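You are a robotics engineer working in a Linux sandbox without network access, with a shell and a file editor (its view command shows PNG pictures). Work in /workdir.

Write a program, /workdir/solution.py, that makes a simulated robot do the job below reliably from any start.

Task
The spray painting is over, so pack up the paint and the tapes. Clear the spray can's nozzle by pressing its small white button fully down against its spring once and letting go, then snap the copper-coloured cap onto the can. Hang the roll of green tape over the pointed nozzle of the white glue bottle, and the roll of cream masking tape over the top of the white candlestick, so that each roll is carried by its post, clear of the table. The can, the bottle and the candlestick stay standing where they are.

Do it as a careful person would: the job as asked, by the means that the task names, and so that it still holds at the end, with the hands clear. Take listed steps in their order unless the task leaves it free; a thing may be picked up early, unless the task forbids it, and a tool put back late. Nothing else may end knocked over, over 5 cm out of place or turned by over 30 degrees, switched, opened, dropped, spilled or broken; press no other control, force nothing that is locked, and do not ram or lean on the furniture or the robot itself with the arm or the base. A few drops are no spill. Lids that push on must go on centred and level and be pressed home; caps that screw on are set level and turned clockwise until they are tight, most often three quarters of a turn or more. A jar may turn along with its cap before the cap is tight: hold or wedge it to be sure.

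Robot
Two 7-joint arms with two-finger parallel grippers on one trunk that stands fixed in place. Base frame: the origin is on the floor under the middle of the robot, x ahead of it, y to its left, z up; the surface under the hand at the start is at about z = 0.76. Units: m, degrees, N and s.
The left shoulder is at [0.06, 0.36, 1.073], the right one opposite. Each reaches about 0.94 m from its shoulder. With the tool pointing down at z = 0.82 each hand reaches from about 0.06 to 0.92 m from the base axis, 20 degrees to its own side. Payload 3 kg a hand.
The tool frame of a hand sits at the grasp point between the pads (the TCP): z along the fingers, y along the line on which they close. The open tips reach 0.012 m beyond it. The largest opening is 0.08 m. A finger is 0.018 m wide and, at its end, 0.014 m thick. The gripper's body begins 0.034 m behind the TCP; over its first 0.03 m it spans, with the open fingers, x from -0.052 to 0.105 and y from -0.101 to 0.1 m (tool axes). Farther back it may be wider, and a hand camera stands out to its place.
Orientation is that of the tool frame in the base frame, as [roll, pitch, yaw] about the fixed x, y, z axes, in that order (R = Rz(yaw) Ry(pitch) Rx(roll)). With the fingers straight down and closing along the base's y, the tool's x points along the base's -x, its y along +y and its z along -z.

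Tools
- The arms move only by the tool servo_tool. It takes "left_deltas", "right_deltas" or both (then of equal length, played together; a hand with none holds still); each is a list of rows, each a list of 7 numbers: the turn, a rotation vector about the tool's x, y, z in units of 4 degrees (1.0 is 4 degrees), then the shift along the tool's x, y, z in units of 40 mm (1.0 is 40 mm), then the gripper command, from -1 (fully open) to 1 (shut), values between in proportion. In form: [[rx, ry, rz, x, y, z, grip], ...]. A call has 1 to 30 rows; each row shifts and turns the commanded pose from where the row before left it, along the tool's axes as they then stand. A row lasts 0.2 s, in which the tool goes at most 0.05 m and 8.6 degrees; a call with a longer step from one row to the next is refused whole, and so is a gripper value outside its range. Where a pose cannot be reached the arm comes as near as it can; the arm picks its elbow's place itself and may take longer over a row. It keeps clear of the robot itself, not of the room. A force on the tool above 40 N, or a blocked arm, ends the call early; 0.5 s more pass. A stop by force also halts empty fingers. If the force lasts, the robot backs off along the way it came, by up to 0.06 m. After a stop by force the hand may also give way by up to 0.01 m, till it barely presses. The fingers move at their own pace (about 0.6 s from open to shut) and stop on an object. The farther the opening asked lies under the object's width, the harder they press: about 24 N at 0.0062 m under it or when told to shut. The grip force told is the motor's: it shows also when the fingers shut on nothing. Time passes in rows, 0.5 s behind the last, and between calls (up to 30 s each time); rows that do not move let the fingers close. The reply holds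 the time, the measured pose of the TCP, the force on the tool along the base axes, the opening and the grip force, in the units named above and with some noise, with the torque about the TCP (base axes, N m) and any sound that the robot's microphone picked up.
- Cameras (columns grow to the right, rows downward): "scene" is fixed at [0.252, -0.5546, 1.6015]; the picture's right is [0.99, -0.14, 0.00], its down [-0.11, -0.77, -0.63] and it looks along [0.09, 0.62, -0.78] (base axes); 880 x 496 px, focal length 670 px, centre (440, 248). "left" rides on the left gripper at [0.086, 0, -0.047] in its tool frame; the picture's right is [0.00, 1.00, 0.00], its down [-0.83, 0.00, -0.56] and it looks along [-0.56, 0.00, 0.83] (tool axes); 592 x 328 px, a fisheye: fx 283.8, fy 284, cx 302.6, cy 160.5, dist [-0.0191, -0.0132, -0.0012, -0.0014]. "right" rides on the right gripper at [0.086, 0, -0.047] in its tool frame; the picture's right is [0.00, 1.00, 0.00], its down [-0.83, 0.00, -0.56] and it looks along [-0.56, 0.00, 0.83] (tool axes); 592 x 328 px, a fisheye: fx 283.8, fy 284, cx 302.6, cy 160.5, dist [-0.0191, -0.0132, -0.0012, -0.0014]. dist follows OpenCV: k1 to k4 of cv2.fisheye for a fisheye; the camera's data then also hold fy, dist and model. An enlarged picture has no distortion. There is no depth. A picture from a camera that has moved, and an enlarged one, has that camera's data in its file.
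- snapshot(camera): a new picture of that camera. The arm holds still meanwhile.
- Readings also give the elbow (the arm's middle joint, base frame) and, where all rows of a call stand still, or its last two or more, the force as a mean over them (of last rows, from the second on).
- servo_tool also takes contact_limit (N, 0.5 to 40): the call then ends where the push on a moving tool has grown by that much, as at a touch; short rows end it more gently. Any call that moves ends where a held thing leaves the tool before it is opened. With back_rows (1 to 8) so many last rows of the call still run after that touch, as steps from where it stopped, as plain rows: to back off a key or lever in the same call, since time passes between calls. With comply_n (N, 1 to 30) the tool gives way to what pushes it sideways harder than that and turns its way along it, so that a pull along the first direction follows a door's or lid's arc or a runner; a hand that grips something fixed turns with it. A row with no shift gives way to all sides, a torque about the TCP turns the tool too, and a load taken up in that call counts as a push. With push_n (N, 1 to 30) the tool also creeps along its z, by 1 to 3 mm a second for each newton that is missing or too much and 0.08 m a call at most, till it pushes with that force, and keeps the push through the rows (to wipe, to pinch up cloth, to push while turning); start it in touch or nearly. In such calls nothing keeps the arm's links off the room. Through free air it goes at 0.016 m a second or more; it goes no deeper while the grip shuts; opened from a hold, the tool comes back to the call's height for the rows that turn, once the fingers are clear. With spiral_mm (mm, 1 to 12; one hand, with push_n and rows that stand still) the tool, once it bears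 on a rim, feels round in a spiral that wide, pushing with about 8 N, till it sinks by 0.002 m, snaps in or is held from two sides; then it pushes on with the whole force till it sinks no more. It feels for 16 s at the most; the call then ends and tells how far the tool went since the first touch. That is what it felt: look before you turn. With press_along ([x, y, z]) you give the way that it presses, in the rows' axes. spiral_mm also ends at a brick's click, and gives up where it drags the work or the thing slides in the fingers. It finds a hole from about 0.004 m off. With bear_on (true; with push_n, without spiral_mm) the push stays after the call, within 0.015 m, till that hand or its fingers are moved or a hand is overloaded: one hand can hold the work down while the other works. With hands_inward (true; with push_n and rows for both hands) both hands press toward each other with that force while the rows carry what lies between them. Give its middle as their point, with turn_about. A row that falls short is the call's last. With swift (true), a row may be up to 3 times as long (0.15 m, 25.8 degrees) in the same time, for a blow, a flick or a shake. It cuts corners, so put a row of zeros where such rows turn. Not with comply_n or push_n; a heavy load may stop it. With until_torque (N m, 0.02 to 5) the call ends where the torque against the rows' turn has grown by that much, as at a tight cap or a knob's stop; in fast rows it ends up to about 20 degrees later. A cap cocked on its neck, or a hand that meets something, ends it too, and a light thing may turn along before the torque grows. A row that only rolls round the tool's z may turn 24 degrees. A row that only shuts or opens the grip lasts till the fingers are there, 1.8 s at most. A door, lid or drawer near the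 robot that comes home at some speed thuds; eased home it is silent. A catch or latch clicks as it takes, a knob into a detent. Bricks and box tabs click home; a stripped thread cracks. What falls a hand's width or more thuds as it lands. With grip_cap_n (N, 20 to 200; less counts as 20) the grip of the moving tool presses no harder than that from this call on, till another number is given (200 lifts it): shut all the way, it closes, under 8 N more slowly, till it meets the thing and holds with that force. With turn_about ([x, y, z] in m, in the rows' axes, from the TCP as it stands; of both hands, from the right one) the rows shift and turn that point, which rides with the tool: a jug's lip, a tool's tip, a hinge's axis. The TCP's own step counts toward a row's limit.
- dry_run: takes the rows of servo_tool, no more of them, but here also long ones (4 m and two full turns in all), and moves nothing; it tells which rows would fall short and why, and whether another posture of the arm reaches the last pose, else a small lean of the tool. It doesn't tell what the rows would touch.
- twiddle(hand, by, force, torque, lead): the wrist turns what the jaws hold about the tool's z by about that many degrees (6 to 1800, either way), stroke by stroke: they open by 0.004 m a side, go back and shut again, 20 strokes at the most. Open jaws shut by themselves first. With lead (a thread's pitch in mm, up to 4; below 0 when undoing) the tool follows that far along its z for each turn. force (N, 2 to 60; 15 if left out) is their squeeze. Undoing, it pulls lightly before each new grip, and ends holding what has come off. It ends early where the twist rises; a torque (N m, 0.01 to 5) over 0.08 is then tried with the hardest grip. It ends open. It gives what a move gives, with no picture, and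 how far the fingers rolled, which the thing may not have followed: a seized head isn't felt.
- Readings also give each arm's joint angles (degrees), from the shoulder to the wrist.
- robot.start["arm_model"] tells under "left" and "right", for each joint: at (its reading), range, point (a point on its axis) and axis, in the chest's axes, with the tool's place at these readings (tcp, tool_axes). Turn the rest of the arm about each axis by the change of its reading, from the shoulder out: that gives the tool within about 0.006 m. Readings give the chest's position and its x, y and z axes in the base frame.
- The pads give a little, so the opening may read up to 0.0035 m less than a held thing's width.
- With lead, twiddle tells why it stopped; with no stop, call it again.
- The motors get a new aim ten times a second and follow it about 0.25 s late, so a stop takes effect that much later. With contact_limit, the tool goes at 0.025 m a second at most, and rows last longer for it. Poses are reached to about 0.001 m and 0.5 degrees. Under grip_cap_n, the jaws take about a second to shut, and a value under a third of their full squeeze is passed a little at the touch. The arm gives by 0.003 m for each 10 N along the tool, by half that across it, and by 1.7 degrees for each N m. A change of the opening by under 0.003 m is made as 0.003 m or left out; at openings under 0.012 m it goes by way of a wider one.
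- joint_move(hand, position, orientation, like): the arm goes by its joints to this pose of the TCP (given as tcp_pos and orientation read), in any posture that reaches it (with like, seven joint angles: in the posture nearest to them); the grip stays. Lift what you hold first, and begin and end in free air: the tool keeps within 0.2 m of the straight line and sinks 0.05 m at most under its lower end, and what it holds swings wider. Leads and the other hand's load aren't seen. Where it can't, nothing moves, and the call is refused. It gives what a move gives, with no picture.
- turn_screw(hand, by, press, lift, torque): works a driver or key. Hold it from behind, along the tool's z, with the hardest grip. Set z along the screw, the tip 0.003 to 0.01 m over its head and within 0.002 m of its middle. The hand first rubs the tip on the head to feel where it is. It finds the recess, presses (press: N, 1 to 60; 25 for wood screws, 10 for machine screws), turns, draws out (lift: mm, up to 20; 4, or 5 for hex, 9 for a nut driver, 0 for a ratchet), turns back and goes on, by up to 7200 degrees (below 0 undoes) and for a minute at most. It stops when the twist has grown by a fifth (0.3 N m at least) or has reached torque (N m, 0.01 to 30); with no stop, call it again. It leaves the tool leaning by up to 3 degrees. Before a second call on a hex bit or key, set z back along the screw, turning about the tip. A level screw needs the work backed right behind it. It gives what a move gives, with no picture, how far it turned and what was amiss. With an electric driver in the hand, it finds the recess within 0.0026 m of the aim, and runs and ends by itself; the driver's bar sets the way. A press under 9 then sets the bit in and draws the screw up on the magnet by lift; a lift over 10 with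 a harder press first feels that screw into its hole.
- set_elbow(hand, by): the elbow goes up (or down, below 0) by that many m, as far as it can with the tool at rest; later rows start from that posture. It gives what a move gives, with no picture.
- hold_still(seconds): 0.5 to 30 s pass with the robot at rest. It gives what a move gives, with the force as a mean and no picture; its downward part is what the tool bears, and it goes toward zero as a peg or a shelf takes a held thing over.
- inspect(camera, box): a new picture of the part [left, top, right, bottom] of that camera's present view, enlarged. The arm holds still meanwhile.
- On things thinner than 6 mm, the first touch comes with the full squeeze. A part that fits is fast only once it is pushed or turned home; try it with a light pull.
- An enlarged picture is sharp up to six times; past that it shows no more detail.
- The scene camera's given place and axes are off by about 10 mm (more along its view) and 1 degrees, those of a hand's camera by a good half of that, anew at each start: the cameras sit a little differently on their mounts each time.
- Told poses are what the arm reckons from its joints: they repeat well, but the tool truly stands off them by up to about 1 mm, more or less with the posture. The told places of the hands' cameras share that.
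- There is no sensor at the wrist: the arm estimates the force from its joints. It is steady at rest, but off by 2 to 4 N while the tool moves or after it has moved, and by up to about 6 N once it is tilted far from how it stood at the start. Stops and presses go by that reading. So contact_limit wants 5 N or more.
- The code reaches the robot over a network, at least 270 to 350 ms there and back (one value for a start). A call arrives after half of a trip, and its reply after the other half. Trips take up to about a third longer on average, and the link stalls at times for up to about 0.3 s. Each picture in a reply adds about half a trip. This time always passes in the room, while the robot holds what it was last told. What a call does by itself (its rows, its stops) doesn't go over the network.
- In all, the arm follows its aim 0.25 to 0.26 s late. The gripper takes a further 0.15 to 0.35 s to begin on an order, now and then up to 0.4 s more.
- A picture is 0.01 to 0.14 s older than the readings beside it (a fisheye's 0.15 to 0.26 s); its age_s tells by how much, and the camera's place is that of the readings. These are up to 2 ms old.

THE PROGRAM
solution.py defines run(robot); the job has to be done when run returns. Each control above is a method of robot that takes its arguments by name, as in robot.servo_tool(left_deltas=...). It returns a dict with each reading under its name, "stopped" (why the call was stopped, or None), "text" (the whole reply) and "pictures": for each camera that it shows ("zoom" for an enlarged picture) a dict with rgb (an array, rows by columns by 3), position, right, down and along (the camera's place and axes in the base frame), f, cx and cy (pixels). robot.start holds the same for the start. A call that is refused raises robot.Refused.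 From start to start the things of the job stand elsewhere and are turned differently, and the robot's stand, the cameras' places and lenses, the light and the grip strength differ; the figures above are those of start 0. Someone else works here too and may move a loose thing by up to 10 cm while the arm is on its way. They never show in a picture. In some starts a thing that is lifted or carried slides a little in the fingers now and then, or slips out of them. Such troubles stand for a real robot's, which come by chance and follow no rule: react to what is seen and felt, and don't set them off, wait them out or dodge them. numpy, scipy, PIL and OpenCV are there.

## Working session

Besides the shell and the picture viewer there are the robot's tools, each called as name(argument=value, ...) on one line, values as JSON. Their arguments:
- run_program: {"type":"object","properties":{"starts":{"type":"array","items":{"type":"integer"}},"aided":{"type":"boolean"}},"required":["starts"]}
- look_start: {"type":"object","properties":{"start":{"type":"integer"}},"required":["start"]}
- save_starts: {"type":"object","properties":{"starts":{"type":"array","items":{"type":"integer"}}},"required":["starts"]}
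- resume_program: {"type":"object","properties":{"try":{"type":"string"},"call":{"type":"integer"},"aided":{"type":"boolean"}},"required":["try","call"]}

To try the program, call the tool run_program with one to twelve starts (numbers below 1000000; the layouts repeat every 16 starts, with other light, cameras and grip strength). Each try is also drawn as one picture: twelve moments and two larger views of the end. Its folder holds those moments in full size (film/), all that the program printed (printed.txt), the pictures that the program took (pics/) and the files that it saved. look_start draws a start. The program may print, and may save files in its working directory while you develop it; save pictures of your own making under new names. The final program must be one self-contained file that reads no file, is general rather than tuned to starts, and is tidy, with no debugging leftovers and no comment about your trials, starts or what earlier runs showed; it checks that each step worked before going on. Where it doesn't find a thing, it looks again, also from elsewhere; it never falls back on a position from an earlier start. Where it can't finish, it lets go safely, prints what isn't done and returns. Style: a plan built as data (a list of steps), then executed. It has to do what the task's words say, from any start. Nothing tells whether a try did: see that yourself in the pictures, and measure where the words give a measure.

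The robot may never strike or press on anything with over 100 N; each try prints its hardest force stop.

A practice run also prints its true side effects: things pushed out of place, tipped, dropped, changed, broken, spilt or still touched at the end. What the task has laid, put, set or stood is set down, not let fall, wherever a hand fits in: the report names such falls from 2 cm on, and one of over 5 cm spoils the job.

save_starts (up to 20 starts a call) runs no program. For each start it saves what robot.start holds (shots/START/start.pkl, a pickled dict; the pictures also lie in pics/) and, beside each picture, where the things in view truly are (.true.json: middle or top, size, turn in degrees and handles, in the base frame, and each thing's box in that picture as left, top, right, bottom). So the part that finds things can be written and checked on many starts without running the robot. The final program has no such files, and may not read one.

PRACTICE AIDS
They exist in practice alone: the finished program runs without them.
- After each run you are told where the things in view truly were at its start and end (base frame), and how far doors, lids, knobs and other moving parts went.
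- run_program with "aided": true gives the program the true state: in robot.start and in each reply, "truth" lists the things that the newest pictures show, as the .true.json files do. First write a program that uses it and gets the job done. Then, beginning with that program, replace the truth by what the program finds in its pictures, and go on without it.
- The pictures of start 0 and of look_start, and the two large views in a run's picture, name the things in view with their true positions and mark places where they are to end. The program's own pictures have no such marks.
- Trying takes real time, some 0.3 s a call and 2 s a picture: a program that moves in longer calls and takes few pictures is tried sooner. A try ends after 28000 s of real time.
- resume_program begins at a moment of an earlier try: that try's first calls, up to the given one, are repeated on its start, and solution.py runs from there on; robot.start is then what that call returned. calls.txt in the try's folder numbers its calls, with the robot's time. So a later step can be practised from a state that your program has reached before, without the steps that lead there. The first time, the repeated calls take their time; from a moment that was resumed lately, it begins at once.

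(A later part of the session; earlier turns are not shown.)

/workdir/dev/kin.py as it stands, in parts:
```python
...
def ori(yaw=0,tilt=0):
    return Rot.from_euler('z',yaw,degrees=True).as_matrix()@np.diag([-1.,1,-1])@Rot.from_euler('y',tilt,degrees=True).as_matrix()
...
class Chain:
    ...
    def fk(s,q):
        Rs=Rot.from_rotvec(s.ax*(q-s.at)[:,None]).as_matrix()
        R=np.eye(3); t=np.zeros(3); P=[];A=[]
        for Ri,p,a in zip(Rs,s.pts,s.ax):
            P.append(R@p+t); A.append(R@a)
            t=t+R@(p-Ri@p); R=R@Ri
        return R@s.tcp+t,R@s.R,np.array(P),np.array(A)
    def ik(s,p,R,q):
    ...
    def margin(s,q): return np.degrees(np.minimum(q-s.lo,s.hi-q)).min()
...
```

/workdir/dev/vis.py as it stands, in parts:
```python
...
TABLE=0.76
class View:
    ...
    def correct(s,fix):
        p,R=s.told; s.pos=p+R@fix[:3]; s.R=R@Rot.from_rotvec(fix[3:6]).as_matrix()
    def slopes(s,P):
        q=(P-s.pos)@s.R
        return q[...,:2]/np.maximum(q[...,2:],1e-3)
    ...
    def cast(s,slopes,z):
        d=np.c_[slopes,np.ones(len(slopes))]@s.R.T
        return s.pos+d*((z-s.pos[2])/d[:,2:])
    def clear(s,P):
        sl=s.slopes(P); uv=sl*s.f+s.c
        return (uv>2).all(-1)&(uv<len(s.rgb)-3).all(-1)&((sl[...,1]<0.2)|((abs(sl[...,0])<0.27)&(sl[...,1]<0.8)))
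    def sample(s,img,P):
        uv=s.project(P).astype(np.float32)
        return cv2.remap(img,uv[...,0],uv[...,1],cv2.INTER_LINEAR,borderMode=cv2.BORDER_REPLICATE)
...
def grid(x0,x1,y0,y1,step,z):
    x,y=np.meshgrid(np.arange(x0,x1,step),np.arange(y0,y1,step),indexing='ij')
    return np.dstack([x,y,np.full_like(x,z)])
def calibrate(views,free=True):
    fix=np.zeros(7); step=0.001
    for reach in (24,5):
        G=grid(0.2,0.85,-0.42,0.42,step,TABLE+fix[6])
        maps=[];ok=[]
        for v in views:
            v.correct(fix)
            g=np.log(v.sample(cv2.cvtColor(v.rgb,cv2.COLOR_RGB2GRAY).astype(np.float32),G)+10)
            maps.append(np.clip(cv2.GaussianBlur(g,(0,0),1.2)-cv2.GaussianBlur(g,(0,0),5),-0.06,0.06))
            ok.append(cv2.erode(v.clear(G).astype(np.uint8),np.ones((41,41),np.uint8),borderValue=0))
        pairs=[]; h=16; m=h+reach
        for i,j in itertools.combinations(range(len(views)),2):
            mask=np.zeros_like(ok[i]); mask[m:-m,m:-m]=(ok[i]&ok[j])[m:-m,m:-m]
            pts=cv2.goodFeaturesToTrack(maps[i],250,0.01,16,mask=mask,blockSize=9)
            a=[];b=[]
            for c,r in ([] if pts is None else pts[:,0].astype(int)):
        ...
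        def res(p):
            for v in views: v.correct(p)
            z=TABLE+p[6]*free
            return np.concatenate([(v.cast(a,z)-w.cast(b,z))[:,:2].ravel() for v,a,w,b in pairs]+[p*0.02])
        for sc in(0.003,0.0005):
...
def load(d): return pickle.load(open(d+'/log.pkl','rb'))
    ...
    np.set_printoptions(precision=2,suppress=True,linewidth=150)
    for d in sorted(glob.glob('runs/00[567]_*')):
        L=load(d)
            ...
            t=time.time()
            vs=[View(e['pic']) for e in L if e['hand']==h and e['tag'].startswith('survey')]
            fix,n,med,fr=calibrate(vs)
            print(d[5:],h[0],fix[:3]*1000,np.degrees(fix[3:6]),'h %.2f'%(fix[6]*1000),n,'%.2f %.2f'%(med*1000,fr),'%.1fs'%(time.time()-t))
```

```bash
cd /workdir; cat dev/aided2.py; cat dev/show.py
```

```text
import pickle, numpy as np
from scipy.spatial.transform import Rotation as Rot
CAM=np.array([0.086,0,-0.047]); ALONG=np.array([-0.563,0,0.8265]); UP=np.array([0,0,1.])
def ori(yaw=0,tilt=0):
    return Rot.from_euler('z',yaw,degrees=True).as_matrix()@np.diag([-1.,1,-1])@Rot.from_euler('y',tilt,degrees=True).as_matrix()
REST=np.radians([10,-10,10,130,0,70,15])
class Chain:
    def __init__(s,start,hand):
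        m=start['arm_model'][hand]; chest=np.array(start['chest position'])
        s.at=np.radians(m['at']); s.lo,s.hi=np.radians(m['range']).T
        s.pts=np.array(m['point'])+chest; s.ax=np.array(m['axis']); s.ax/=np.linalg.norm(s.ax,axis=1)[:,None]
        s.tcp=np.array(m['tcp'])+chest; s.R=np.array(m['tool_axes']).T
    def fk(s,q):
        Rs=Rot.from_rotvec(s.ax*(q-s.at)[:,None]).as_matrix()
        R=np.eye(3); t=np.zeros(3); P=[];A=[]
        for Ri,p,a in zip(Rs,s.pts,s.ax):
            P.append(R@p+t); A.append(R@a)
            t=t+R@(p-Ri@p); R=R@Ri
        return R@s.tcp+t,R@s.R,np.array(P),np.array(A)
    def ik(s,p,R,q):
        for _ in range(40):
            p0,R0,P,A=s.fk(q)
            e=np.r_[p-p0,0.3*Rot.from_matrix(R@R0.T).as_rotvec()]
            if np.linalg.norm(e)<5e-4: return q
            J=np.vstack([np.cross(A,p0-P).T,0.3*A.T])
            dq=J.T@np.linalg.solve(J@J.T+1e-4*np.eye(6),e)
            q=q+dq*min(1,0.25/np.abs(dq).max())
        return None
    def margin(s,q): return np.degrees(np.minimum(q-s.lo,s.hi-q)).min()
HAND=np.array([[0,y,z,r] for y in(-.085,-.045,0,.045,.085) for z,r in((-.053,.021),(-.08,.027),(-.11,.027))]+
  [[0,s*y,z,.014] for s in(-1,1) for y,z in((.047,0),(.052,-.022))]+
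  [[-.04,0,-.063,.028],[.09,0,-.067,.025],[.055,0,-.08,.015],[0,0,-.135,.052],[0,.05,-.135,.045],[0,-.05,-.135,.045],[0,0,-.19,.052],[0,0,-.25,.05]])
def balls(c,q):
    p,R,P,A=c.fk(q)
    b=[np.c_[HAND[:,:3]@R.T+p,HAND[:,3]]]
    W,E=P[5],P[3]
    b.append([[*(W+(E-W)*f+A[5]*d),.055] for f in(0,.2,.4,.7) for d in(-.07,0,.07)])
    return np.vstack(b)
def gap(b,obs):
    g=1
    for x,y,r,top in obs:
        d=np.hypot(np.maximum(np.hypot(b[:,0]-x,b[:,1]-y)-r,0),np.maximum(b[:,2]-top,0))-b[:,3]
        g=min(g,d.min())
    return g
LOG=[]; TR={}
class Arm:
    def __init__(s,robot,h):
        s.r=robot; s.h=h; s.side=1 if h=='left' else -1; s.st=robot.start; s.cmd=s.pose(); s.g=-1; s.c=Chain(robot.start,h)
    def pose(s): return np.array(s.st[s.h+'_tcp_pos']),Rot.from_euler('xyz',s.st[s.h+'_orientation'],degrees=True).as_matrix()
    def heard(s): return [l for l in s.st['text'].split('\n') if not l.startswith(('left','right','chest','t:'))]
    def move(s,p,R=None,step=0.04,w=None,tag='',**k):
        p0,R0=s.cmd; p=np.array(p,float); R=R0 if R is None else R
        if w is not None: s.g=float(np.clip(1-w/0.04,-1,1))
        rv=Rot.from_matrix(R0.T@R).as_rotvec()
        n=int(max(1,np.ceil(np.linalg.norm(p-p0)/step),np.ceil(np.degrees(np.linalg.norm(rv))/7)))
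        rows=[]
        for i in range(n):
            Ri=R0@Rot.from_rotvec(rv*i/n).as_matrix()
            rows.append([*map(float,np.degrees(rv)/n/4),*map(float,Ri.T@(p-p0)/n/0.04),s.g])
        s.cmd=(p,R)
        for i in range(0,n,30):
            s.st=s.r.servo_tool(**{s.h+'_deltas':rows[i:i+30]},**k)
            if s.st['stopped']: break
        p1,R1=s.pose()
        e=np.linalg.norm(p1-p); er=np.degrees(Rot.from_matrix(R.T@R1).magnitude())
        f=s.st[s.h+'_contact_force']
        if tag or e>0.002 or er>1 or s.st['stopped'] or s.heard():
            print(s.st['t'],s.h,tag,'at',p1,'err',np.round((p1-p)*1000,1),round(er,2),'F',f,'w',s.st[s.h+'_grip_width'],s.st[s.h+'_gripper_force'],(s.st['stopped'] or '')[:70],[h[:90] for h in s.heard() if not h.startswith('stopped')],s.st[s.h+'_joint angles'] if 'J' in tag else '')
        if s.st['stopped'] or (np.linalg.norm(f)<6 and (e>0.002 or er>1)): s.cmd=(p1,R1)
    def view(s,tag,pt=None,half=200):
        p,R=s.pose(); u,v=302.,162.
        if pt is not None:
            q=R.T@(np.array(pt)-p)-CAM; c=np.array([q[1],q@[-0.8265,0,-0.563],q@ALONG])
            th=np.arctan2(np.hypot(*c[:2]),c[2]); u,v=np.array([302,162])+284*th*c[:2]/np.hypot(*c[:2])
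            half=284*np.arctan(half/np.linalg.norm(c))
        if pt is None: u,v,half=302,130,170
        box=[int(np.clip(u-half,0,591)),int(np.clip(v-half,0,300)),int(np.clip(u+half,1,592)),int(np.clip(v+half,1,328))]
        r=s.r.inspect(camera=s.h,box=box)
        for t in r['truth']: TR[t['name']]=t
        LOG.append(dict(tag=tag,hand=s.h,pic=r['pictures']['zoom'],truth=r['truth'],tcp=p,R=R,box=box,w=s.st[s.h+'_grip_width']))
    def aim(s,pt,dist,yaw,tilt):
        R=ori(yaw,tilt); s.move(np.array(pt)-R@(CAM+dist*ALONG),R)
    def park(s): s.move([0.42,s.side*0.42,1.15],ori())
    def survey(s):
        for i,(yaw,tilt) in enumerate([(-15,5),(0,34),(50,12),(55,48),(100,40)]):
            s.aim([0.43,s.side*0.06,0.76],0.45,s.side*yaw,tilt); s.view('survey%d'%i)

    def trial(s,way,obs):
        q=np.radians(s.st[s.h+'_joint angles']); p0,R0=s.cmd; m=99;G=1
        for p,R in way:
            rv=Rot.from_matrix(R0.T@R).as_rotvec()
            n=int(max(1,np.ceil(np.linalg.norm(p-p0)/0.06),np.ceil(np.linalg.norm(rv)/0.35)))
            for f in np.arange(1,n+1)/n:
                q=s.c.ik(p0+(p-p0)*f,R0@Rot.from_rotvec(rv*f).as_matrix(),q)
                if q is None: return -99,-1,None
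                m=min(m,s.c.margin(q)); G=min(G,gap(balls(s.c,q),obs))
            p0,R0=p,R
        return m,G,q
    def choose(s,fn,tilts,skip,pref):
        obs=[]
        for n,sol in {'copper spray can':[(.033,.952)],'glue bottle':[(.033,.87),(.015,.935)],'white candlestick':[(.045,.785),(.022,.866)]}.items():
            if n not in skip and n in TR: obs+=[(*TR[n]['centre'][:2],r,t) for r,t in sol]
        best=None
        for tilt in tilts:
            for yaw in range(-90,151,15):
                m,G,q=s.trial(fn(s.side*yaw,tilt),obs)
                sc=min(m/15,G/0.03,1)-0.002*abs(yaw-pref)
                if best is None or sc>best[0]: best=(sc,s.side*yaw,tilt,m,G,q)
        print('choose',np.round(best[:5],3),np.round(np.degrees(best[5])))
        return best[1],best[2]
def top(n):
    t=TR[n]; return np.array([*t['centre'][:2],t['foot_top_z'][1] if 'foot_top_z' in t else 0.941])
def show(n): t=TR[n]; print('   ',n,t['centre'],t.get('tilt'),t.get('foot_top_z'))
def fwd(yaw): return -np.array([np.cos(np.radians(yaw)),np.sin(np.radians(yaw)),0])
H=1.02; XY=np.array([1,1,0.])
def pick(a,n,tilts,ahead,zg,pref):
    for k in range(4):
        c=top(n)
        yaw,tilt=a.choose(lambda y,t:[(c*XY-fwd(y)*ahead+UP*z,ori(y,t)) for z in(H,zg)],tilts,[],pref)
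        R=ori(yaw,tilt); o=c*XY-fwd(yaw)*ahead
        def moved(tag,half):
            a.view(tag+' '+n,c,half)
            if np.linalg.norm(c-top(n))>0.002:
                print('MOVED',tag,n,c,top(n)); a.move(a.cmd[0]*XY+UP*H); a.view('seek '+n); return True
        a.move(o+UP*H,R,w=0.08)
        if moved('high',0.08): continue
        a.move(o+UP*(zg+0.06))
        if moved('pre',0.06): continue
        a.move(o+UP*(zg+0.028))
        a.move(o+UP*zg,contact_limit=8,tag='down J')
        if moved('at',0.05): continue
        a.move(a.cmd[0],w=0,grip_cap_n=40,tag='grip')
        a.move(o+UP*(zg+0.04),step=0.015,tag='lift'); a.view('low '+n,a.cmd[0],0.05); show(n)
        if a.st[a.h+'_grip_width']>0.03:
            a.move(o+UP*H,step=0.03,tag='up'); a.view('held '+n,a.cmd[0],0.05); show(n)
            print('in hand',np.round(np.array(TR[n]['centre'])-a.pose()[0],4))
        if a.st[a.h+'_grip_width']>0.03: return yaw,tilt
        print('LOST',n); a.move(o+UP*H,w=0.08); a.view('seek '+n); show(n)
    raise RuntimeError('no pick')
def push(a,force,depth):
    f0=a.st[a.h+'_contact_force'][2]; p0=a.pose()[0]; z0=a.cmd[0][2]
    while True:
        f=a.st[a.h+'_contact_force'][2]-f0
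        if f>force or z0-a.cmd[0][2]>depth or a.st['stopped']: break
        a.move(a.cmd[0]-UP*np.clip((force+1-f)/3000,0.001,0.006)-0.7*(a.pose()[0]-p0)*XY*(f>5),step=0.002,tag='push')
        print('     button',[t['now'] for t in a.st['truth'] if 'button' in t['name']])
def hang(a,ring,post,tilts,ahead,zg,zend):
    yaw,tilt=pick(a,ring,tilts,ahead,zg,75)
    t=top(post)
    yaw,tilt=a.choose(lambda y,tl:[(t*XY-fwd(y)*b+UP*z,ori(y,tl)) for b,z in((0.11,H),(ahead,H),(ahead,zend))],[tilt],[post],75)
    R=ori(yaw,tilt)
    a.move(t*XY-fwd(yaw)*0.11+UP*H,R,step=0.03,tag='carry'); a.view('aside '+post,t,0.05)
    if np.linalg.norm(t-top(post))>0.002: print('MOVED',post,t,top(post))
    t=top(post)
    a.move(t-fwd(yaw)*ahead+UP*0.04,step=0.03,tag='over')
    a.view('over '+ring,a.cmd[0],0.05); show(ring); show(post)
    if a.st[a.h+'_grip_width']<0.03: print('LOST in carry'); a.move(a.cmd[0]*XY+UP*1.1,w=0.08); a.view('seek '+ring); show(ring); return
    off=np.array(TR[ring]['centre'])-a.pose()[0]; print('in hand',np.round(off,4))
    t=top(post)
    a.move(t*XY-off*XY+UP*a.cmd[0][2])
    a.move(a.cmd[0]*XY+UP*zend,step=0.004,contact_limit=6,tag='thread J')
    a.view('seat '+post,a.cmd[0],0.06); show(ring); show(post)
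    a.move(a.cmd[0],w=0.08,tag='open')
    a.move(a.cmd[0]-R[:,2]*0.06,step=0.015)
    a.move(a.cmd[0]*XY+UP*H)
    a.move(t*XY-fwd(yaw)*0.03+UP*H); a.view('done '+post,top(post),0.06); show(ring); show(post)
def run(robot):
    import contextlib
    try:
        with open('dbg.txt','w') as f, contextlib.redirect_stdout(f): job(robot)
    finally: pickle.dump(LOG,open('log.pkl','wb'))
def job(robot):
    L,Rr=Arm(robot,'left'),Arm(robot,'right'); a=Rr
    L.move([0.45,0.42,1.15]); a.survey()
    B='spray button'; C='spray can cap'
    for n in('white candlestick','glue bottle',B):
        a.aim(top(n)*XY+UP*0.92,0.2,-30,34); a.view('top '+n,top(n),0.05)
    a.move(top(B)+UP*0.06,ori(),w=0); a.view('pre '+B,top(B),0.045)
    a.move(top(B)+UP*0.016)
    push(a,26,0.025)
    a.move(top(B)*XY+UP*H,w=0.08,tag='up')
    yaw,tilt=pick(a,C,[0],0,0.782,0)
    t=top(B)
    a.move(t*XY+UP*H,ori(),step=0.03,tag='carry'); a.view('over '+B,top(B),0.045);a.view('over '+C,a.cmd[0],0.045); show(C)
    if a.st[a.h+'_grip_width']>0.03:
        off=np.array(TR[C]['centre'])-a.pose()[0]; print('in hand',np.round(off,4))
        t=top(B)*XY-off
        a.move(t+UP*0.965); a.move(t+UP*0.939,contact_limit=6,tag='near')
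        push(a,24,0.02)
        a.move(a.cmd[0],w=0.07,tag='open'); a.move(t*XY+UP*H,w=0.08); a.view('capped',top(B),0.045); show(C)
    else: print('LOST in carry'); a.move(a.cmd[0]*XY+UP*1.1,w=0.08); a.view('seek '+C); show(C)
    hang(a,'insulating tape','glue bottle',[45],0.004,0.777,0.896)
    a.move([0.45,-0.42,1.15],ori(-30,20)); L.survey()
    hang(L,'masking tape','white candlestick',[55],0.0075,0.781,0.8055)
    L.move([0.45,0.42,1.15],ori(30,20))
import sys,pickle,cv2,numpy as np,re
def sheet(ims,out='dev/s.png',cols=4,size=400):
    ims=[(t,cv2.resize(np.ascontiguousarray(i),(size,size*i.shape[0]//i.shape[1]),interpolation=cv2.INTER_AREA)) for t,i in ims]
    h=max(i.shape[0] for t,i in ims); n=len(ims); rows=(n+cols-1)//cols
    W=np.zeros((rows*h,cols*size,3),np.uint8)
    for k,(t,i) in enumerate(ims):
        i=i.copy(); cv2.putText(i,t,(3,14),0,0.5,(0,0,0),3); cv2.putText(i,t,(3,14),0,0.5,(255,255,0),1)
        W[k//cols*h:k//cols*h+i.shape[0],k%cols*size:(k%cols+1)*size]=i
    cv2.imwrite(out,W[:,:,::-1])
if __name__=='__main__':
    pat=sys.argv[1]; ims=[]
    for d in sys.argv[4:]:
        for e in pickle.load(open(d+'/log.pkl','rb')):
            if re.search(pat,e['hand']+' '+e['tag']): ims.append((d.split('start')[-1]+' '+e['hand'][0]+' '+e['tag'],e['pic']['rgb']))
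    sheet(ims,cols=int(sys.argv[2]),size=int(sys.argv[3]))
```

```bash
cd /workdir; python3 dev/show.py 'survey' 5 380 runs/007_start2 runs/007_start7
```

```text
(no output)
```

View /workdir/dev/s.png

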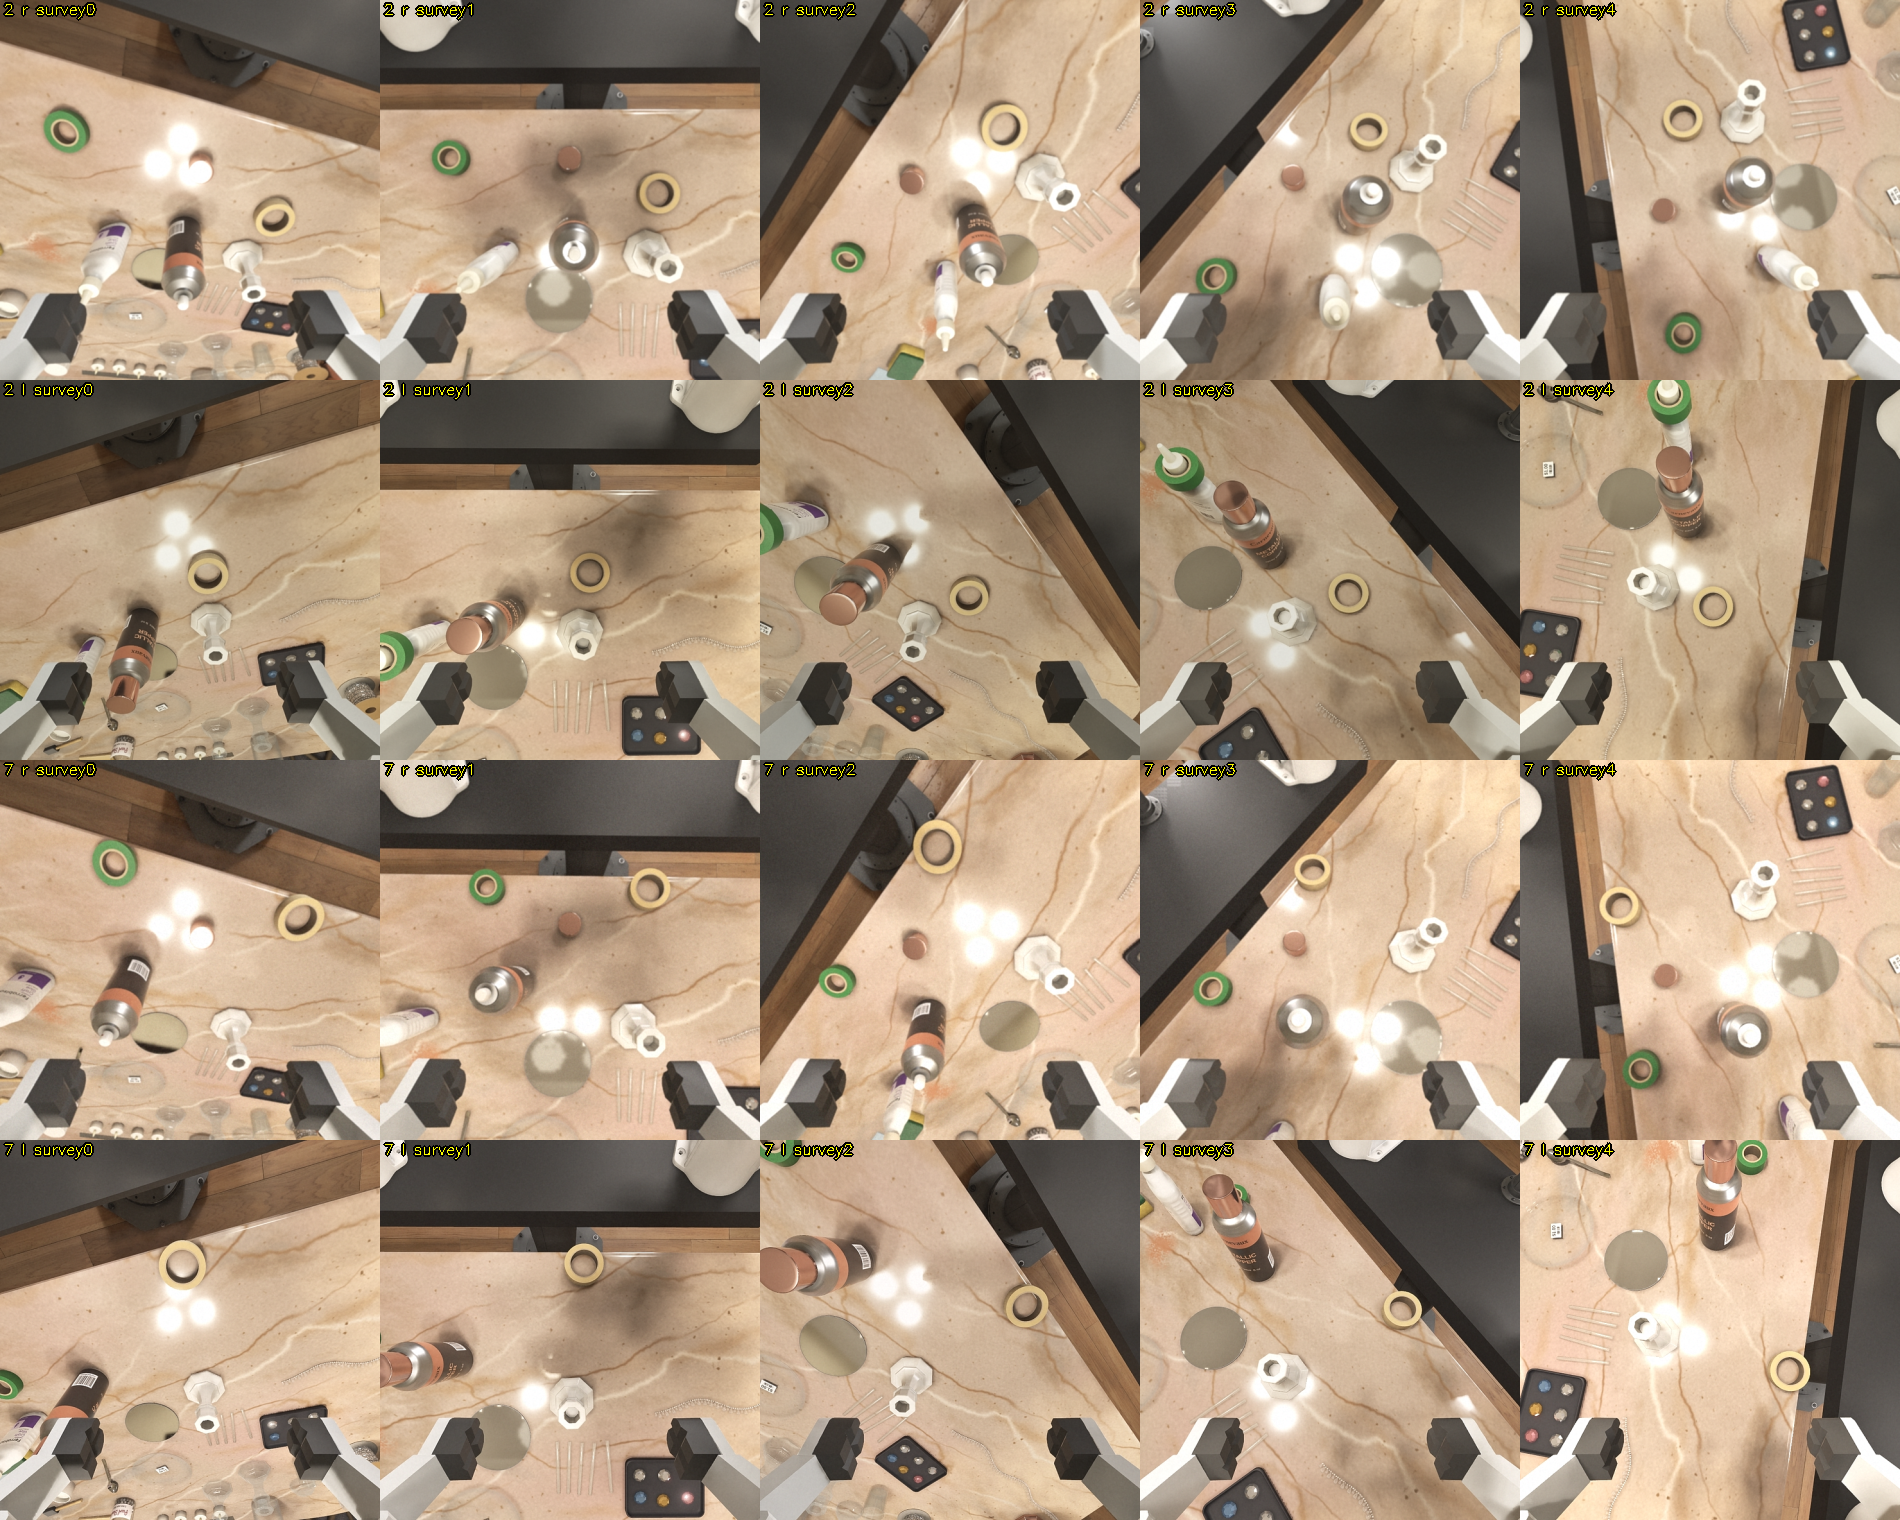

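```bash
cd /workdir; cat > dev/design.py <<'EOF'
import sys; sys.path.insert(0,'dev')
from kin import *
import itertools
CAM=np.array([0.086,0,-0.047]); ALONG=np.array([-0.563,0,0.8265])
RC=np.array([[0,1,0],[-0.8265,0,-0.563],ALONG]).T
def cams(S,side=-1):
    out=[]
    for x,y,d,yaw,tilt in S:
        R=ori(side*yaw,tilt); p=np.array([x,side*y,0.76])-R@(CAM+d*ALONG)
        out.append((p,R))
    return out
def vis(pos,R,P):
    q=(P-pos)@R; s=q[:,:2]/q[:,2:]
    return s,(abs(s[:,0])<0.68)&(s[:,1]>-0.8)&((s[:,1]<0.2)|((abs(s[:,0])<0.27)&(s[:,1]<0.56)))
def analyse(S):
    C=[(p+R@CAM,R@RC) for p,R in cams(S)]
    x,y=np.meshgrid(np.arange(.28,.75,.04),np.arange(-.42,.42,.04)); P=np.c_[x.ravel(),y.ravel(),np.full(x.size,.76)]
    V=[vis(*c,P) for c in C]
    def res(f,pe=None):
        D=[(p+R@f[:3]+(0 if pe is None else pe[i]),R@Rot.from_rotvec(f[3:6]).as_matrix()) for i,(p,R) in enumerate(C)]
        r=[]
        for i,j in itertools.combinations(range(len(C)),2):
            ok=V[i][1]&V[j][1]
            d=np.c_[V[i][0][ok],np.ones(ok.sum())]@D[i][1].T; Q=D[i][0]+d*((.76+f[6]-D[i][0][2])/d[:,2:])
            r.append((vis(*D[j],Q)[0]-V[j][0][ok]).ravel())
        return np.concatenate(r)
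    J=np.array([res(np.eye(7)[k]*1e-5)/1e-5 for k in range(7)]).T
    rng=np.random.default_rng(0)
    for n in(7,6):
        E=np.array([np.linalg.lstsq(J[:,:n],res(np.zeros(7),rng.normal(0,0.0002,(len(C),3))),rcond=None)[0] for _ in range(60)])
        print(np.round(E.std(0)*np.array([1000]*3+[57.3]*3+[1000])[:n],2))
    for z in(.78,.92):
        print('cover z',z)
        for xx in(.22,.3,.4,.5,.6,.7):
            Q=np.array([[xx,yy,z] for yy in np.arange(-.45,.46,.05)])
            print(xx,sum(vis(*c,Q)[1].astype(int) for c in C))
    st=pickle.load(open('shots/0/start.pkl','rb')); c=Chain(st,'right'); q=np.radians(st['right_joint angles'])
    p0,R0,_,_=c.fk(q)
    for p,R in cams(S):
        rv=Rot.from_matrix(R0.T@R).as_rotvec(); m=99
        for f in np.linspace(0,1,8):
            q=c.ik(p0+(p-p0)*f,R0@Rot.from_rotvec(rv*f).as_matrix(),q); m=min(m,c.margin(q))
        p0,R0=p,R; print(np.round(p,2),round(m),np.round(np.degrees(q)))
S=[(.42,.22,.52,0,22),(.47,-.02,.56,-15,34),(.47,-.10,.46,35,14),(.42,.10,.36,50,34),(.50,.10,.56,70,46),(.47,.24,.50,105,36)]
analyse(S)
EOF
python3 dev/design.py; python3 - <<'EOF'
import pickle,json,numpy as np
for s in range(16):
    st=pickle.load(open(f'/workdir/shots/{s}/start.pkl','rb'))
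    t=json.load(open(f'/workdir/shots/{s}/pics/000_scene.true.json'))['things']
    print(s,st['chest position'],st['right_tcp_pos'],st['left_tcp_pos'],[x['foot_top_z'] for x in t if x['name']=='glue bottle'])
EOF
```

```text
[0.35 0.25 0.71 0.03 0.03 0.04 0.52]
[0.37 0.19 0.3  0.02 0.04 0.03]
cover z 0.78
0.22 [1 2 2 3 4 5 5 5 6 6 6 4 3 3 3 2 1 0 0]
0.3 [2 3 2 2 5 5 5 6 6 6 6 6 5 4 3 3 3 0 0]
0.4 [2 2 3 3 4 5 6 6 6 6 6 6 5 4 3 3 3 2 0]
0.5 [2 2 4 4 5 5 5 5 6 6 6 6 5 3 3 3 2 2 1]
0.6 [0 0 3 4 4 4 5 5 4 5 4 4 3 3 2 2 2 1 1]
0.7 [0 1 2 3 2 2 2 4 4 4 4 4 2 2 1 2 1 1 1]
cover z 0.92
0.22 [0 1 1 1 2 2 3 3 3 2 2 3 3 1 0 0 0 0 0]
0.3 [0 1 1 2 4 4 5 5 5 6 3 3 3 3 2 0 0 0 0]
0.4 [1 2 2 2 4 4 5 5 5 6 5 3 3 3 2 1 0 0 0]
0.5 [0 1 2 3 4 4 5 3 4 5 3 3 3 3 2 1 0 0 0]
0.6 [0 0 0 3 3 4 3 2 3 3 3 3 2 1 1 1 0 0 0]
0.7 [0 0 0 0 1 1 1 2 2 2 1 1 1 1 1 0 0 0 0]
[ 0.37 -0.22  1.19] 50 [  9. -26.   8. 124.  10. 102.  16.]
0 [-0.0, -0.0, 1.0731] [0.4942, -0.2219, 1.2052] [0.5339, 0.1794, 1.1358] [[0.76, 0.935]]
1 [-0.0, 0.0, 1.073] [0.5827, -0.2219, 1.1474] [0.5228, 0.1836, 1.2269] [[0.76, 0.935]]
2 [-0.0001, 0.0001, 1.0728] [0.5642, -0.3337, 1.2074] [0.6468, 0.1615, 1.1741] [[0.76, 0.935]]
3 [0.0, -0.0002, 1.0732] [0.5954, -0.1971, 1.1742] [0.5483, 0.274, 1.1442] [[0.76, 0.935]]
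4 [-0.0, 0.0001, 1.0729] [0.4712, -0.2348, 1.2254] [0.5641, 0.287, 1.2297] [[0.76, 0.935]]
5 [-0.0002, 0.0001, 1.0728] [0.5516, -0.3205, 1.1419] [0.6284, 0.1603, 1.2177] [[0.76, 0.935]]
6 [0.0001, 0.0, 1.073] [0.5397, -0.1844, 1.1551] [0.6417, 0.2784, 1.1301] [[0.76, 0.935]]
7 [-0.0001, -0.0, 1.0729] [0.4248, -0.3771, 1.149] [0.5425, 0.0989, 1.1795] [[0.76, 0.935]]
8 [-0.0, 0.0, 1.0731] [0.6031, -0.1372, 1.1458] [0.5227, 0.2476, 1.213] [[0.76, 0.935]]
9 [-0.0, 0.0001, 1.0731] [0.6305, -0.1335, 1.166] [0.5239, 0.3305, 1.2238] [[0.76, 0.935]]
10 [0.0001, 0.0, 1.0731] [0.609, -0.3153, 1.1382] [0.5522, 0.2015, 1.2136] [[0.76, 0.935]]
11 [0.0, -0.0001, 1.0729] [0.609, -0.2112, 1.1992] [0.5402, 0.2287, 1.159] [[0.76, 0.935]]
12 [-0.0001, -0.0, 1.0731] [0.4878, -0.2903, 1.2257] [0.3329, 0.0435, 1.1743] [[0.76, 0.935]]
13 [-0.0001, -0.0001, 1.0731] [0.4815, -0.2278, 1.2181] [0.6587, 0.1621, 1.2016] [[0.76, 0.935]]
14 [0.0001, 0.0001, 1.0728] [0.4665, -0.3328, 1.2043] [0.5176, 0.137, 1.2078] [[0.76, 0.935]]
15 [0.0001, 0.0001, 1.0731] [0.5782, -0.1781, 1.1642] [0.5195, 0.2155, 1.2029] [[0.76, 0.935]]Traceback (most recent call last):
  File "/workdir/dev/design.py", line 45, in <module>
    analyse(S)
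    ~~~~~~~^^^
  File "/workdir/dev/design.py", line 42, in analyse
    q=c.ik(p0+(p-p0)*f,R0@Rot.from_rotvec(rv*f).as_matrix(),q); m=min(m,c.margin(q))
                                                                        ~~~~~~~~^^^
  File "/workdir/dev/kin.py", line 29, in margin
    def margin(s,q): return np.degrees(np.minimum(q-s.lo,s.hi-q)).min()
                                                  ~^~~~~
TypeError: unsupported operand type(s) for -: 'NoneType' and 'float'
```

```bash
cd /workdir; python3 - <<'EOF'
import pickle,numpy as np
L=pickle.load(open('runs/007_start2/log.pkl','rb'))
for e in L[:12]:
    p=e['pic']; print(e['tag'],e['box'],p['rgb'].shape,round(p['f'],1),p['cx'],p['cy'],np.round(p['position'],3))
EOF
sed -i 's/return s,(abs(s\[:,0\])<0.68)&(s\[:,1\]>-0.8)/return s,(abs(s[:,0])<0.8)\&(s[:,1]>-0.9)/; s/q=c.ik(p0+(p-p0)\*f,R0@Rot.from_rotvec(rv\*f).as_matrix(),q); m=min(m,c.margin(q))/q2=c.ik(p0+(p-p0)*f,R0@Rot.from_rotvec(rv*f).as_matrix(),q); q=q if q2 is None else q2; m=min(m,-99 if q2 is None else c.margin(q))/' dev/design.py
sed -i 's/^S=.*/S=[(.48,.24,.50,0,20),(.48,.02,.50,-15,30),(.47,-.10,.46,35,14),(.42,.10,.33,50,34),(.52,.10,.52,70,46),(.50,.24,.48,105,36)]/' dev/design.py; python3 dev/design.py
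```

```text
survey0 [132, 0, 472, 300] (592, 592, 3) 364.0 297.4 319.4 [ 0.219 -0.117  1.153]
survey1 [132, 0, 472, 300] (592, 592, 3) 364.0 297.4 319.4 [ 0.43  -0.059  1.21 ]
survey2 [132, 0, 472, 300] (592, 592, 3) 364.0 297.4 319.4 [0.321 0.071 1.176]
survey3 [132, 0, 472, 300] (592, 592, 3) 364.0 297.4 319.4 [ 0.492 -0.148  1.196]
survey4 [132, 0, 472, 300] (592, 592, 3) 364.0 297.4 319.4 [ 0.423 -0.104  1.207]
top white candlestick [247, 106, 358, 216] (592, 592, 3) 1472.3 296.6 293.0 [0.525 0.084 1.12 ]
top glue bottle [226, 87, 376, 237] (592, 592, 3) 1062.5 302.4 289.5 [ 0.529 -0.187  1.12 ]
top spray button [224, 84, 379, 239] (592, 592, 3) 1025.5 300.3 291.9 [ 0.488 -0.053  1.12 ]
pre spray button [209, 95, 389, 274] (592, 592, 3) 844.7 308.8 212.3 [ 0.402 -0.053  1.048]
high spray can cap [224, 1, 379, 156] (592, 592, 3) 923.0 300.3 606.4 [ 0.266 -0.06   1.067]
pre spray can cap [176, 76, 425, 325] (592, 592, 3) 539.6 301.8 189.5 [ 0.266 -0.06   0.889]
at spray can cap [162, 188, 443, 328] (592, 592, 3) 462.2 296.0 97.1 [ 0.266 -0.06   0.83 ]
[0.31 0.24 0.67 0.03 0.03 0.04 0.53]
[0.3  0.18 0.29 0.02 0.03 0.03]
cover z 0.78
0.22 [2 2 2 3 4 5 5 6 6 6 6 4 4 3 3 2 1 0 0]
0.3 [1 2 2 2 5 6 6 6 6 6 6 6 5 4 4 3 2 2 0]
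0.4 [2 3 3 3 4 5 6 6 6 6 6 6 5 5 3 3 3 2 2]
0.5 [2 3 4 4 5 5 5 5 6 6 6 6 5 4 3 2 2 2 2]
0.6 [0 0 3 4 4 4 5 4 4 5 5 4 3 2 2 2 2 2 1]
0.7 [0 0 2 3 3 2 2 4 4 4 4 4 2 1 1 2 2 1 1]
cover z 0.92
0.22 [1 1 1 1 1 2 3 3 3 2 3 3 3 1 0 0 0 0 0]
0.3 [1 1 1 2 4 4 5 5 6 5 3 3 3 3 1 1 0 0 0]
0.4 [1 2 2 3 4 4 5 5 5 6 5 3 3 3 2 1 1 0 0]
0.5 [1 2 2 3 4 4 5 4 5 6 4 3 2 2 2 1 0 0 0]
0.6 [0 0 0 3 4 3 3 2 3 3 3 3 1 1 1 2 0 0 0]
0.7 [0 0 1 1 1 1 1 2 2 2 1 1 1 1 1 1 1 0 0]
[ 0.42 -0.24  1.17] 52 [  7. -20.   7. 122.   7.  97.  13.]
[ 0.49 -0.02  1.17] 52 [ 19.  20.  19.  76.   6. 113.  25.]
[0.4  0.15 1.13] 34 [32. 10. 22. 99. 11. 72. 85.]
[ 0.45 -0.13  1.  ] 34 [ 14.  -4.   5. 135.  35.  67.  50.]
[ 0.57 -0.22  1.17] 39 [  5.  -0.  -5. 108.  42.  91.  63.]
[ 0.49 -0.29  1.15] 33 [ -1. -28.  -3. 140.  38.  65.  86.]
```

```bash
cd /workdir; python3 - <<'EOF'
import re
s=open('dev/vis.py').read()
s=s.replace("return np.concatenate([(v.cast(a,z)-w.cast(b,z))[:,:2].ravel() for v,a,w,b in pairs]+[p*0.02])",
"return np.concatenate([0.45*(w.slopes(v.cast(a,z))-b).ravel() for v,a,w,b in pairs]+[p*0.03])")
s=s.replace("""g=np.log(v.sample(cv2.cvtColor(v.rgb,cv2.COLOR_RGB2GRAY).astype(np.float32),G)+10)""",
"""px=v.f*step/(v.pos[2]-TABLE)
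            g=np.log(v.sample(cv2.GaussianBlur(cv2.cvtColor(v.rgb,cv2.COLOR_RGB2GRAY).astype(np.float32),(0,0),0.5*px),G)+10)""")
s=s.replace("e['tag'].startswith('survey')]","e['tag'].startswith(('survey','high','top','done'))]")
s=s.replace("fix,n,med,fr=calibrate(vs)","fix,n,med,fr=calibrate(vs); F[d,h]=fix")
s=s.replace("    for d in sorted(glob.glob('runs/00[567]_*')):","    F={}\n    for d in sorted(glob.glob('runs/00[67]_*')):")
s+="\n    pickle.dump(F,open('dev/fix.pkl','wb'))\n"
open('dev/vis.py','w').write(s)
EOF
python3 dev/vis.py
```

```text
006_start0 r [-0.28  1.83 -2.68] [-0.19  0.05 -0.34] h 0.29 1736 0.62 0.73 2.4s
006_start0 l [ -1.94   2.41 -12.1 ] [-0.15 -0.52  0.04] h 0.60 1436 0.63 0.72 1.5s
006_start1 r [ 1.05 -0.54 -5.38] [-0.07 -0.49 -0.39] h -0.17 1577 0.93 0.54 2.3s
006_start1 l [-5.79  3.22 11.36] [ 0.23 -0.42  0.34] h 1.43 891 0.94 0.54 1.5s
007_start10 r [ 1.2   6.53 -2.53] [ 0.22  0.4  -0.07] h -0.51 1323 0.79 0.67 2.2s
007_start10 l [ 1.34  1.   15.61] [-0.56 -0.36  0.2 ] h -0.09 1121 0.64 0.70 1.5s
007_start11 r [-0.55  0.11  0.07] [-0.1  -0.06  0.02] h -0.96 1819 0.53 0.78 2.3s
007_start11 l [-3.65 -7.24 17.11] [0.55 0.11 0.56] h 0.01 1324 0.52 0.78 1.5s
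007_start12 r [-2.69 -6.21  3.47] [ 0.18  0.17 -0.22] h -0.68 1745 0.50 0.72 2.1s
007_start12 l [-0.71 -0.06  5.77] [ 0.04  0.27 -0.68] h 0.21 1679 0.58 0.70 1.7s
007_start13 r [  1.78   1.48 -11.43] [ 0.28 -0.14 -0.44] h 0.70 1872 0.47 0.80 2.4s
007_start13 l [-2.46 -0.27 -2.27] [-0.44 -0.59  0.68] h 0.57 1272 0.55 0.74 1.5s
007_start2 r [1.58 0.53 7.82] [-0.04  0.41  0.43] h -0.27 1614 0.65 0.69 2.4s
007_start2 l [ 1.99  1.25 -1.3 ] [-0.39  0.59  0.16] h 1.19 1530 0.50 0.72 1.6s
007_start3 r [ 0.96 -1.73 10.77] [ 0.1   0.43 -0.12] h -0.66 1892 0.51 0.78 2.6s
007_start3 l [ 1.73 -3.99 -2.65] [ 0.6  -0.    0.13] h 1.09 1179 0.77 0.66 1.5s
007_start4 r [0.23 0.62 5.4 ] [-0.32  0.09  0.34] h -0.03 1261 0.52 0.74 2.4s
007_start4 l [ 0.48 -1.44  8.63] [-0.02 -0.09 -0.16] h 1.01 1321 0.42 0.77 1.7s
007_start5 r [-0.87  0.85  5.01] [ 0.11 -0.6   0.5 ] h -0.19 1879 0.59 0.74 2.5s
007_start5 l [-1.38  2.06  3.97] [ 0.39 -0.52  0.49] h 0.69 1565 0.67 0.72 1.6s
007_start6 r [-4.68 -6.14  4.48] [-0.68  0.23 -0.26] h -0.55 1509 0.65 0.71 2.5s
007_start6 l [ 0.36 -0.2   9.05] [-0.37 -0.26  0.42] h 0.66 1398 0.49 0.79 1.6s
007_start7 r [ 2.65 -3.17  4.59] [ 0.58  0.01 -0.58] h -0.19 1257 1.07 0.46 2.2s
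007_start7 l [-3.24  3.46 -0.73] [ 0.2   0.27 -0.07] h 0.66 1506 0.63 0.77 1.6s
007_start8 r [-0.61  5.94 -3.16] [0.07 0.09 0.11] h 0.09 1386 0.86 0.58 2.5s
007_start8 l [ 1.35  2.8  11.24] [-0.14 -0.19 -0.15] h 0.36 1400 0.69 0.72 1.6s
007_start9 r [ 0.6   3.05 -1.03] [ 0.12  0.76 -0.5 ] h -0.70 1477 0.75 0.66 2.6s
007_start9 l [-0.32  3.74  7.21] [-1.   -0.27 -0.63] h 0.83 1384 0.58 0.80 1.6s
```

```bash
cd /workdir; cat > dev/cal2.py <<'EOF'
import sys; sys.path.insert(0,'dev')
from vis import *
import vis
np.set_printoptions(precision=2,suppress=True,linewidth=170)
F=pickle.load(open('dev/fix.pkl','rb'))
def match(views,fix,reach=5,step=0.001):
    G=grid(0.2,0.85,-0.42,0.42,step,TABLE); maps=[];ok=[]
    for v in views:
        v.correct(fix); px=v.f*step/(v.pos[2]-TABLE)
        g=np.log(v.sample(cv2.GaussianBlur(cv2.cvtColor(v.rgb,cv2.COLOR_RGB2GRAY).astype(np.float32),(0,0),0.5*px),G)+10)
        maps.append(np.clip(cv2.GaussianBlur(g,(0,0),1.2)-cv2.GaussianBlur(g,(0,0),5),-0.06,0.06))
        ok.append(cv2.erode(v.clear(G).astype(np.uint8),np.ones((41,41),np.uint8),borderValue=0))
    pairs=[]; h=16; m=h+reach
    for i,j in itertools.combinations(range(len(views)),2):
        mask=np.zeros_like(ok[i]); mask[m:-m,m:-m]=(ok[i]&ok[j])[m:-m,m:-m]
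        pts=cv2.goodFeaturesToTrack(maps[i],250,0.01,16,mask=mask,blockSize=9)
        a=[];b=[]
        for c,r in ([] if pts is None else pts[:,0].astype(int)):
            s=cv2.matchTemplate(maps[j][r-m:r+m+1,c-m:c+m+1],maps[i][r-h:r+h+1,c-h:c+h+1],cv2.TM_CCOEFF_NORMED)
            y,x=np.unravel_index(s.argmax(),s.shape)
            if s[y,x]<0.75 or not(0<y<2*reach and 0<x<2*reach): continue
            sub=lambda l,c,r:(l-r)/(2*(l-2*c+r)-1e-9)
            d=np.array([y-reach+sub(*s[y-1:y+2,x]),x-reach+sub(*s[y,x-1:x+2]),0])*step
            a.append(G[r,c]); b.append(G[r,c]+d)
        if a: pairs.append((i,views[i].slopes(np.array(a)),j,views[j].slopes(np.array(b))))
    return pairs
for d,h in[('runs/007_start7','right'),('runs/006_start1','right'),('runs/007_start8','right'),('runs/007_start13','right'),('runs/007_start3','left')]:
    L=load(d); vs=[View(e['pic']) for e in L if e['hand']==h and e['tag'].startswith(('survey','high','top','done'))]
    fix=F[d,h]; pairs=match(vs,fix); n=len(vs)
    for mode in('base','lens','pos','rot','both'):
        def res(p):
            for i,v in enumerate(vs):
                v.correct(p[:6]+np.r_[p[10+6*i:13+6*i]*(mode in('pos','both')),p[13+6*i:16+6*i]*(mode in('rot','both'))])
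            u=lambda s:s*(1+(p[7]+p[8]*(s**2).sum(1,keepdims=True))*(mode in('lens','both')))
            return np.concatenate([0.45*(vs[j].slopes(vs[i].cast(u(a),TABLE+p[6]))-u(b)).ravel() for i,a,j,b in pairs]+[p[:10]*0.03,p[10:]*0.5])
        p=least_squares(res,np.r_[fix,np.zeros(3+6*n)],loss='cauchy',f_scale=0.0004,x_scale=0.01,max_nfev=15).x
        e=np.linalg.norm(res(p)[:-len(p)].reshape(-1,2),axis=1)
        print(d[5:],mode,p[:3]*1000,np.degrees(p[3:6]),p[6]*1000,p[7:9]*100,'med %.2f'%(np.median(e)*1000),(p[10:].reshape(-1,6)*[1000,1000,1000,57,57,57]).std(0))
EOF
python3 dev/cal2.py
```

```text
007_start7 base [ 2.67 -3.11  4.58] [ 0.59  0.   -0.58] -0.14622972960987843 [0. 0.] med 1.09 [0. 0. 0. 0. 0. 0.]
007_start7 lens [ 2.62 -3.13  5.63] [ 0.59  0.01 -0.57] -0.09502281930831523 [0.22 0.28] med 1.08 [0. 0. 0. 0. 0. 0.]
007_start7 pos [ 2.31 -2.74  4.41] [ 0.63  0.07 -0.62] 0.010170163563456028 [-0.  0.] med 0.52 [0.72 0.39 1.69 0.   0.   0.  ]
007_start7 rot [ 1.76 -1.89  2.91] [ 0.69  0.09 -0.4 ] 1.3653597672952253 [-0.  0.] med 0.42 [0.   0.   0.   0.1  0.12 0.09]
007_start7 both [ 2.5  -2.26  3.93] [ 0.72  0.02 -0.51] 0.38739253624585235 [-0.07 -0.17] med 0.41 [0.51 0.53 0.42 0.05 0.04 0.09]
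006_start1 base [ 1.06 -0.51 -5.43] [-0.07 -0.49 -0.39] -0.1521981965331579 [0. 0.] med 0.92 [0. 0. 0. 0. 0. 0.]
006_start1 lens [ 1.19 -0.55 -4.88] [-0.07 -0.51 -0.41] -0.2671551775505218 [-0.01  0.85] med 0.89 [0. 0. 0. 0. 0. 0.]
006_start1 pos [ 0.93  0.01 -4.72] [-0.03 -0.48 -0.41] -0.19096994177418727 [-0.  0.] med 0.73 [0.58 0.34 0.58 0.   0.   0.  ]
006_start1 rot [ 0.7  -0.91 -5.37] [-0.19 -0.51 -0.22] -0.45480041444679303 [ 0. -0.] med 0.41 [0.   0.   0.   0.07 0.11 0.07]
006_start1 both [ 0.62 -0.57 -6.41] [-0.16 -0.55 -0.26] 0.8338592039025848 [-0.28 -0.25] med 0.36 [0.44 0.36 0.47 0.06 0.04 0.08]
007_start8 base [-0.6   5.94 -3.25] [0.06 0.08 0.11] 0.07992804667042129 [0. 0.] med 0.86 [0. 0. 0. 0. 0. 0.]
007_start8 lens [-0.44  5.85 -6.3 ] [0.05 0.07 0.07] -0.2204675758566158 [-0.83 -0.57] med 0.84 [0. 0. 0. 0. 0. 0.]
007_start8 pos [-0.52  5.83 -2.58] [0.07 0.08 0.13] 0.1070914942013197 [-0.  0.] med 0.51 [0.53 0.33 1.4  0.   0.   0.  ]
007_start8 rot [-0.41  6.46 -4.02] [0.1  0.05 0.33] 1.3759326349103922 [0. 0.] med 0.45 [0.   0.   0.   0.06 0.1  0.04]
007_start8 both [-0.86  5.5  -4.06] [0.   0.03 0.16] 1.0938904313559343 [-0.26  0.08] med 0.37 [0.52 0.4  1.49 0.05 0.05 0.03]
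007_start13 base [  1.73   1.5  -11.46] [ 0.28 -0.13 -0.44] 0.6160145568233377 [0. 0.] med 0.51 [0. 0. 0. 0. 0. 0.]
007_start13 lens [  1.67   1.55 -10.46] [ 0.28 -0.12 -0.43] 0.6600403432288102 [0.2  0.36] med 0.50 [0. 0. 0. 0. 0. 0.]
007_start13 pos [  1.2    1.04 -11.08] [ 0.24 -0.04 -0.43] 0.15013161145120854 [-0. -0.] med 0.37 [0.38 0.26 2.72 0.   0.   0.  ]
007_start13 rot [  1.34   1.43 -11.17] [ 0.29 -0.06 -0.32] 0.5279768344177693 [ 0. -0.] med 0.31 [0.   0.   0.   0.04 0.08 0.03]
007_start13 both [  1.25   1.12 -11.51] [ 0.25 -0.06 -0.37] 0.3392622357770319 [-0.13 -0.23] med 0.26 [0.36 0.24 2.67 0.01 0.02 0.03]
007_start3 base [ 1.84 -3.97 -2.35] [ 0.61 -0.01  0.13] 1.117499505835996 [0. 0.] med 0.75 [0. 0. 0. 0. 0. 0.]
007_start3 lens [ 1.78 -4.07 -5.31] [ 0.59 -0.01  0.15] 0.9169184178616085 [-0.5  -0.54] med 0.75 [0. 0. 0. 0. 0. 0.]
007_start3 pos [ 1.85 -3.84 -4.78] [ 0.62 -0.01  0.2 ] 0.8088331172405802 [0. 0.] med 0.55 [0.36 0.14 0.44 0.   0.   0.  ]
007_start3 rot [ 2.26 -3.74 -5.45] [ 0.7  -0.12  0.1 ] 1.9812963867374238 [0. 0.] med 0.31 [0.   0.   0.   0.08 0.04 0.07]
007_start3 both [ 2.23 -4.03 -4.2 ] [ 0.65 -0.09  0.13] 0.7880890436081422 [ 0.06 -0.27] med 0.29 [0.27 0.28 0.29 0.05 0.04 0.07]
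```

```bash
cd /workdir; python3 dev/show.py '^right (top|pre|over|aside|at|held|capped|seat|done)' 6 320 runs/007_start2 ; python3 dev/show.py '^left (top|pre|over|aside|at|held|capped|seat|done)' 6 320 runs/007_start2 runs/007_start6 >/dev/null; cp dev/s.png dev/s1.png;  python3 dev/show.py '^right (top|pre|over|aside|at|held|capped|seat|done)' 6 320 runs/007_start2
```

```text
(no output)
```

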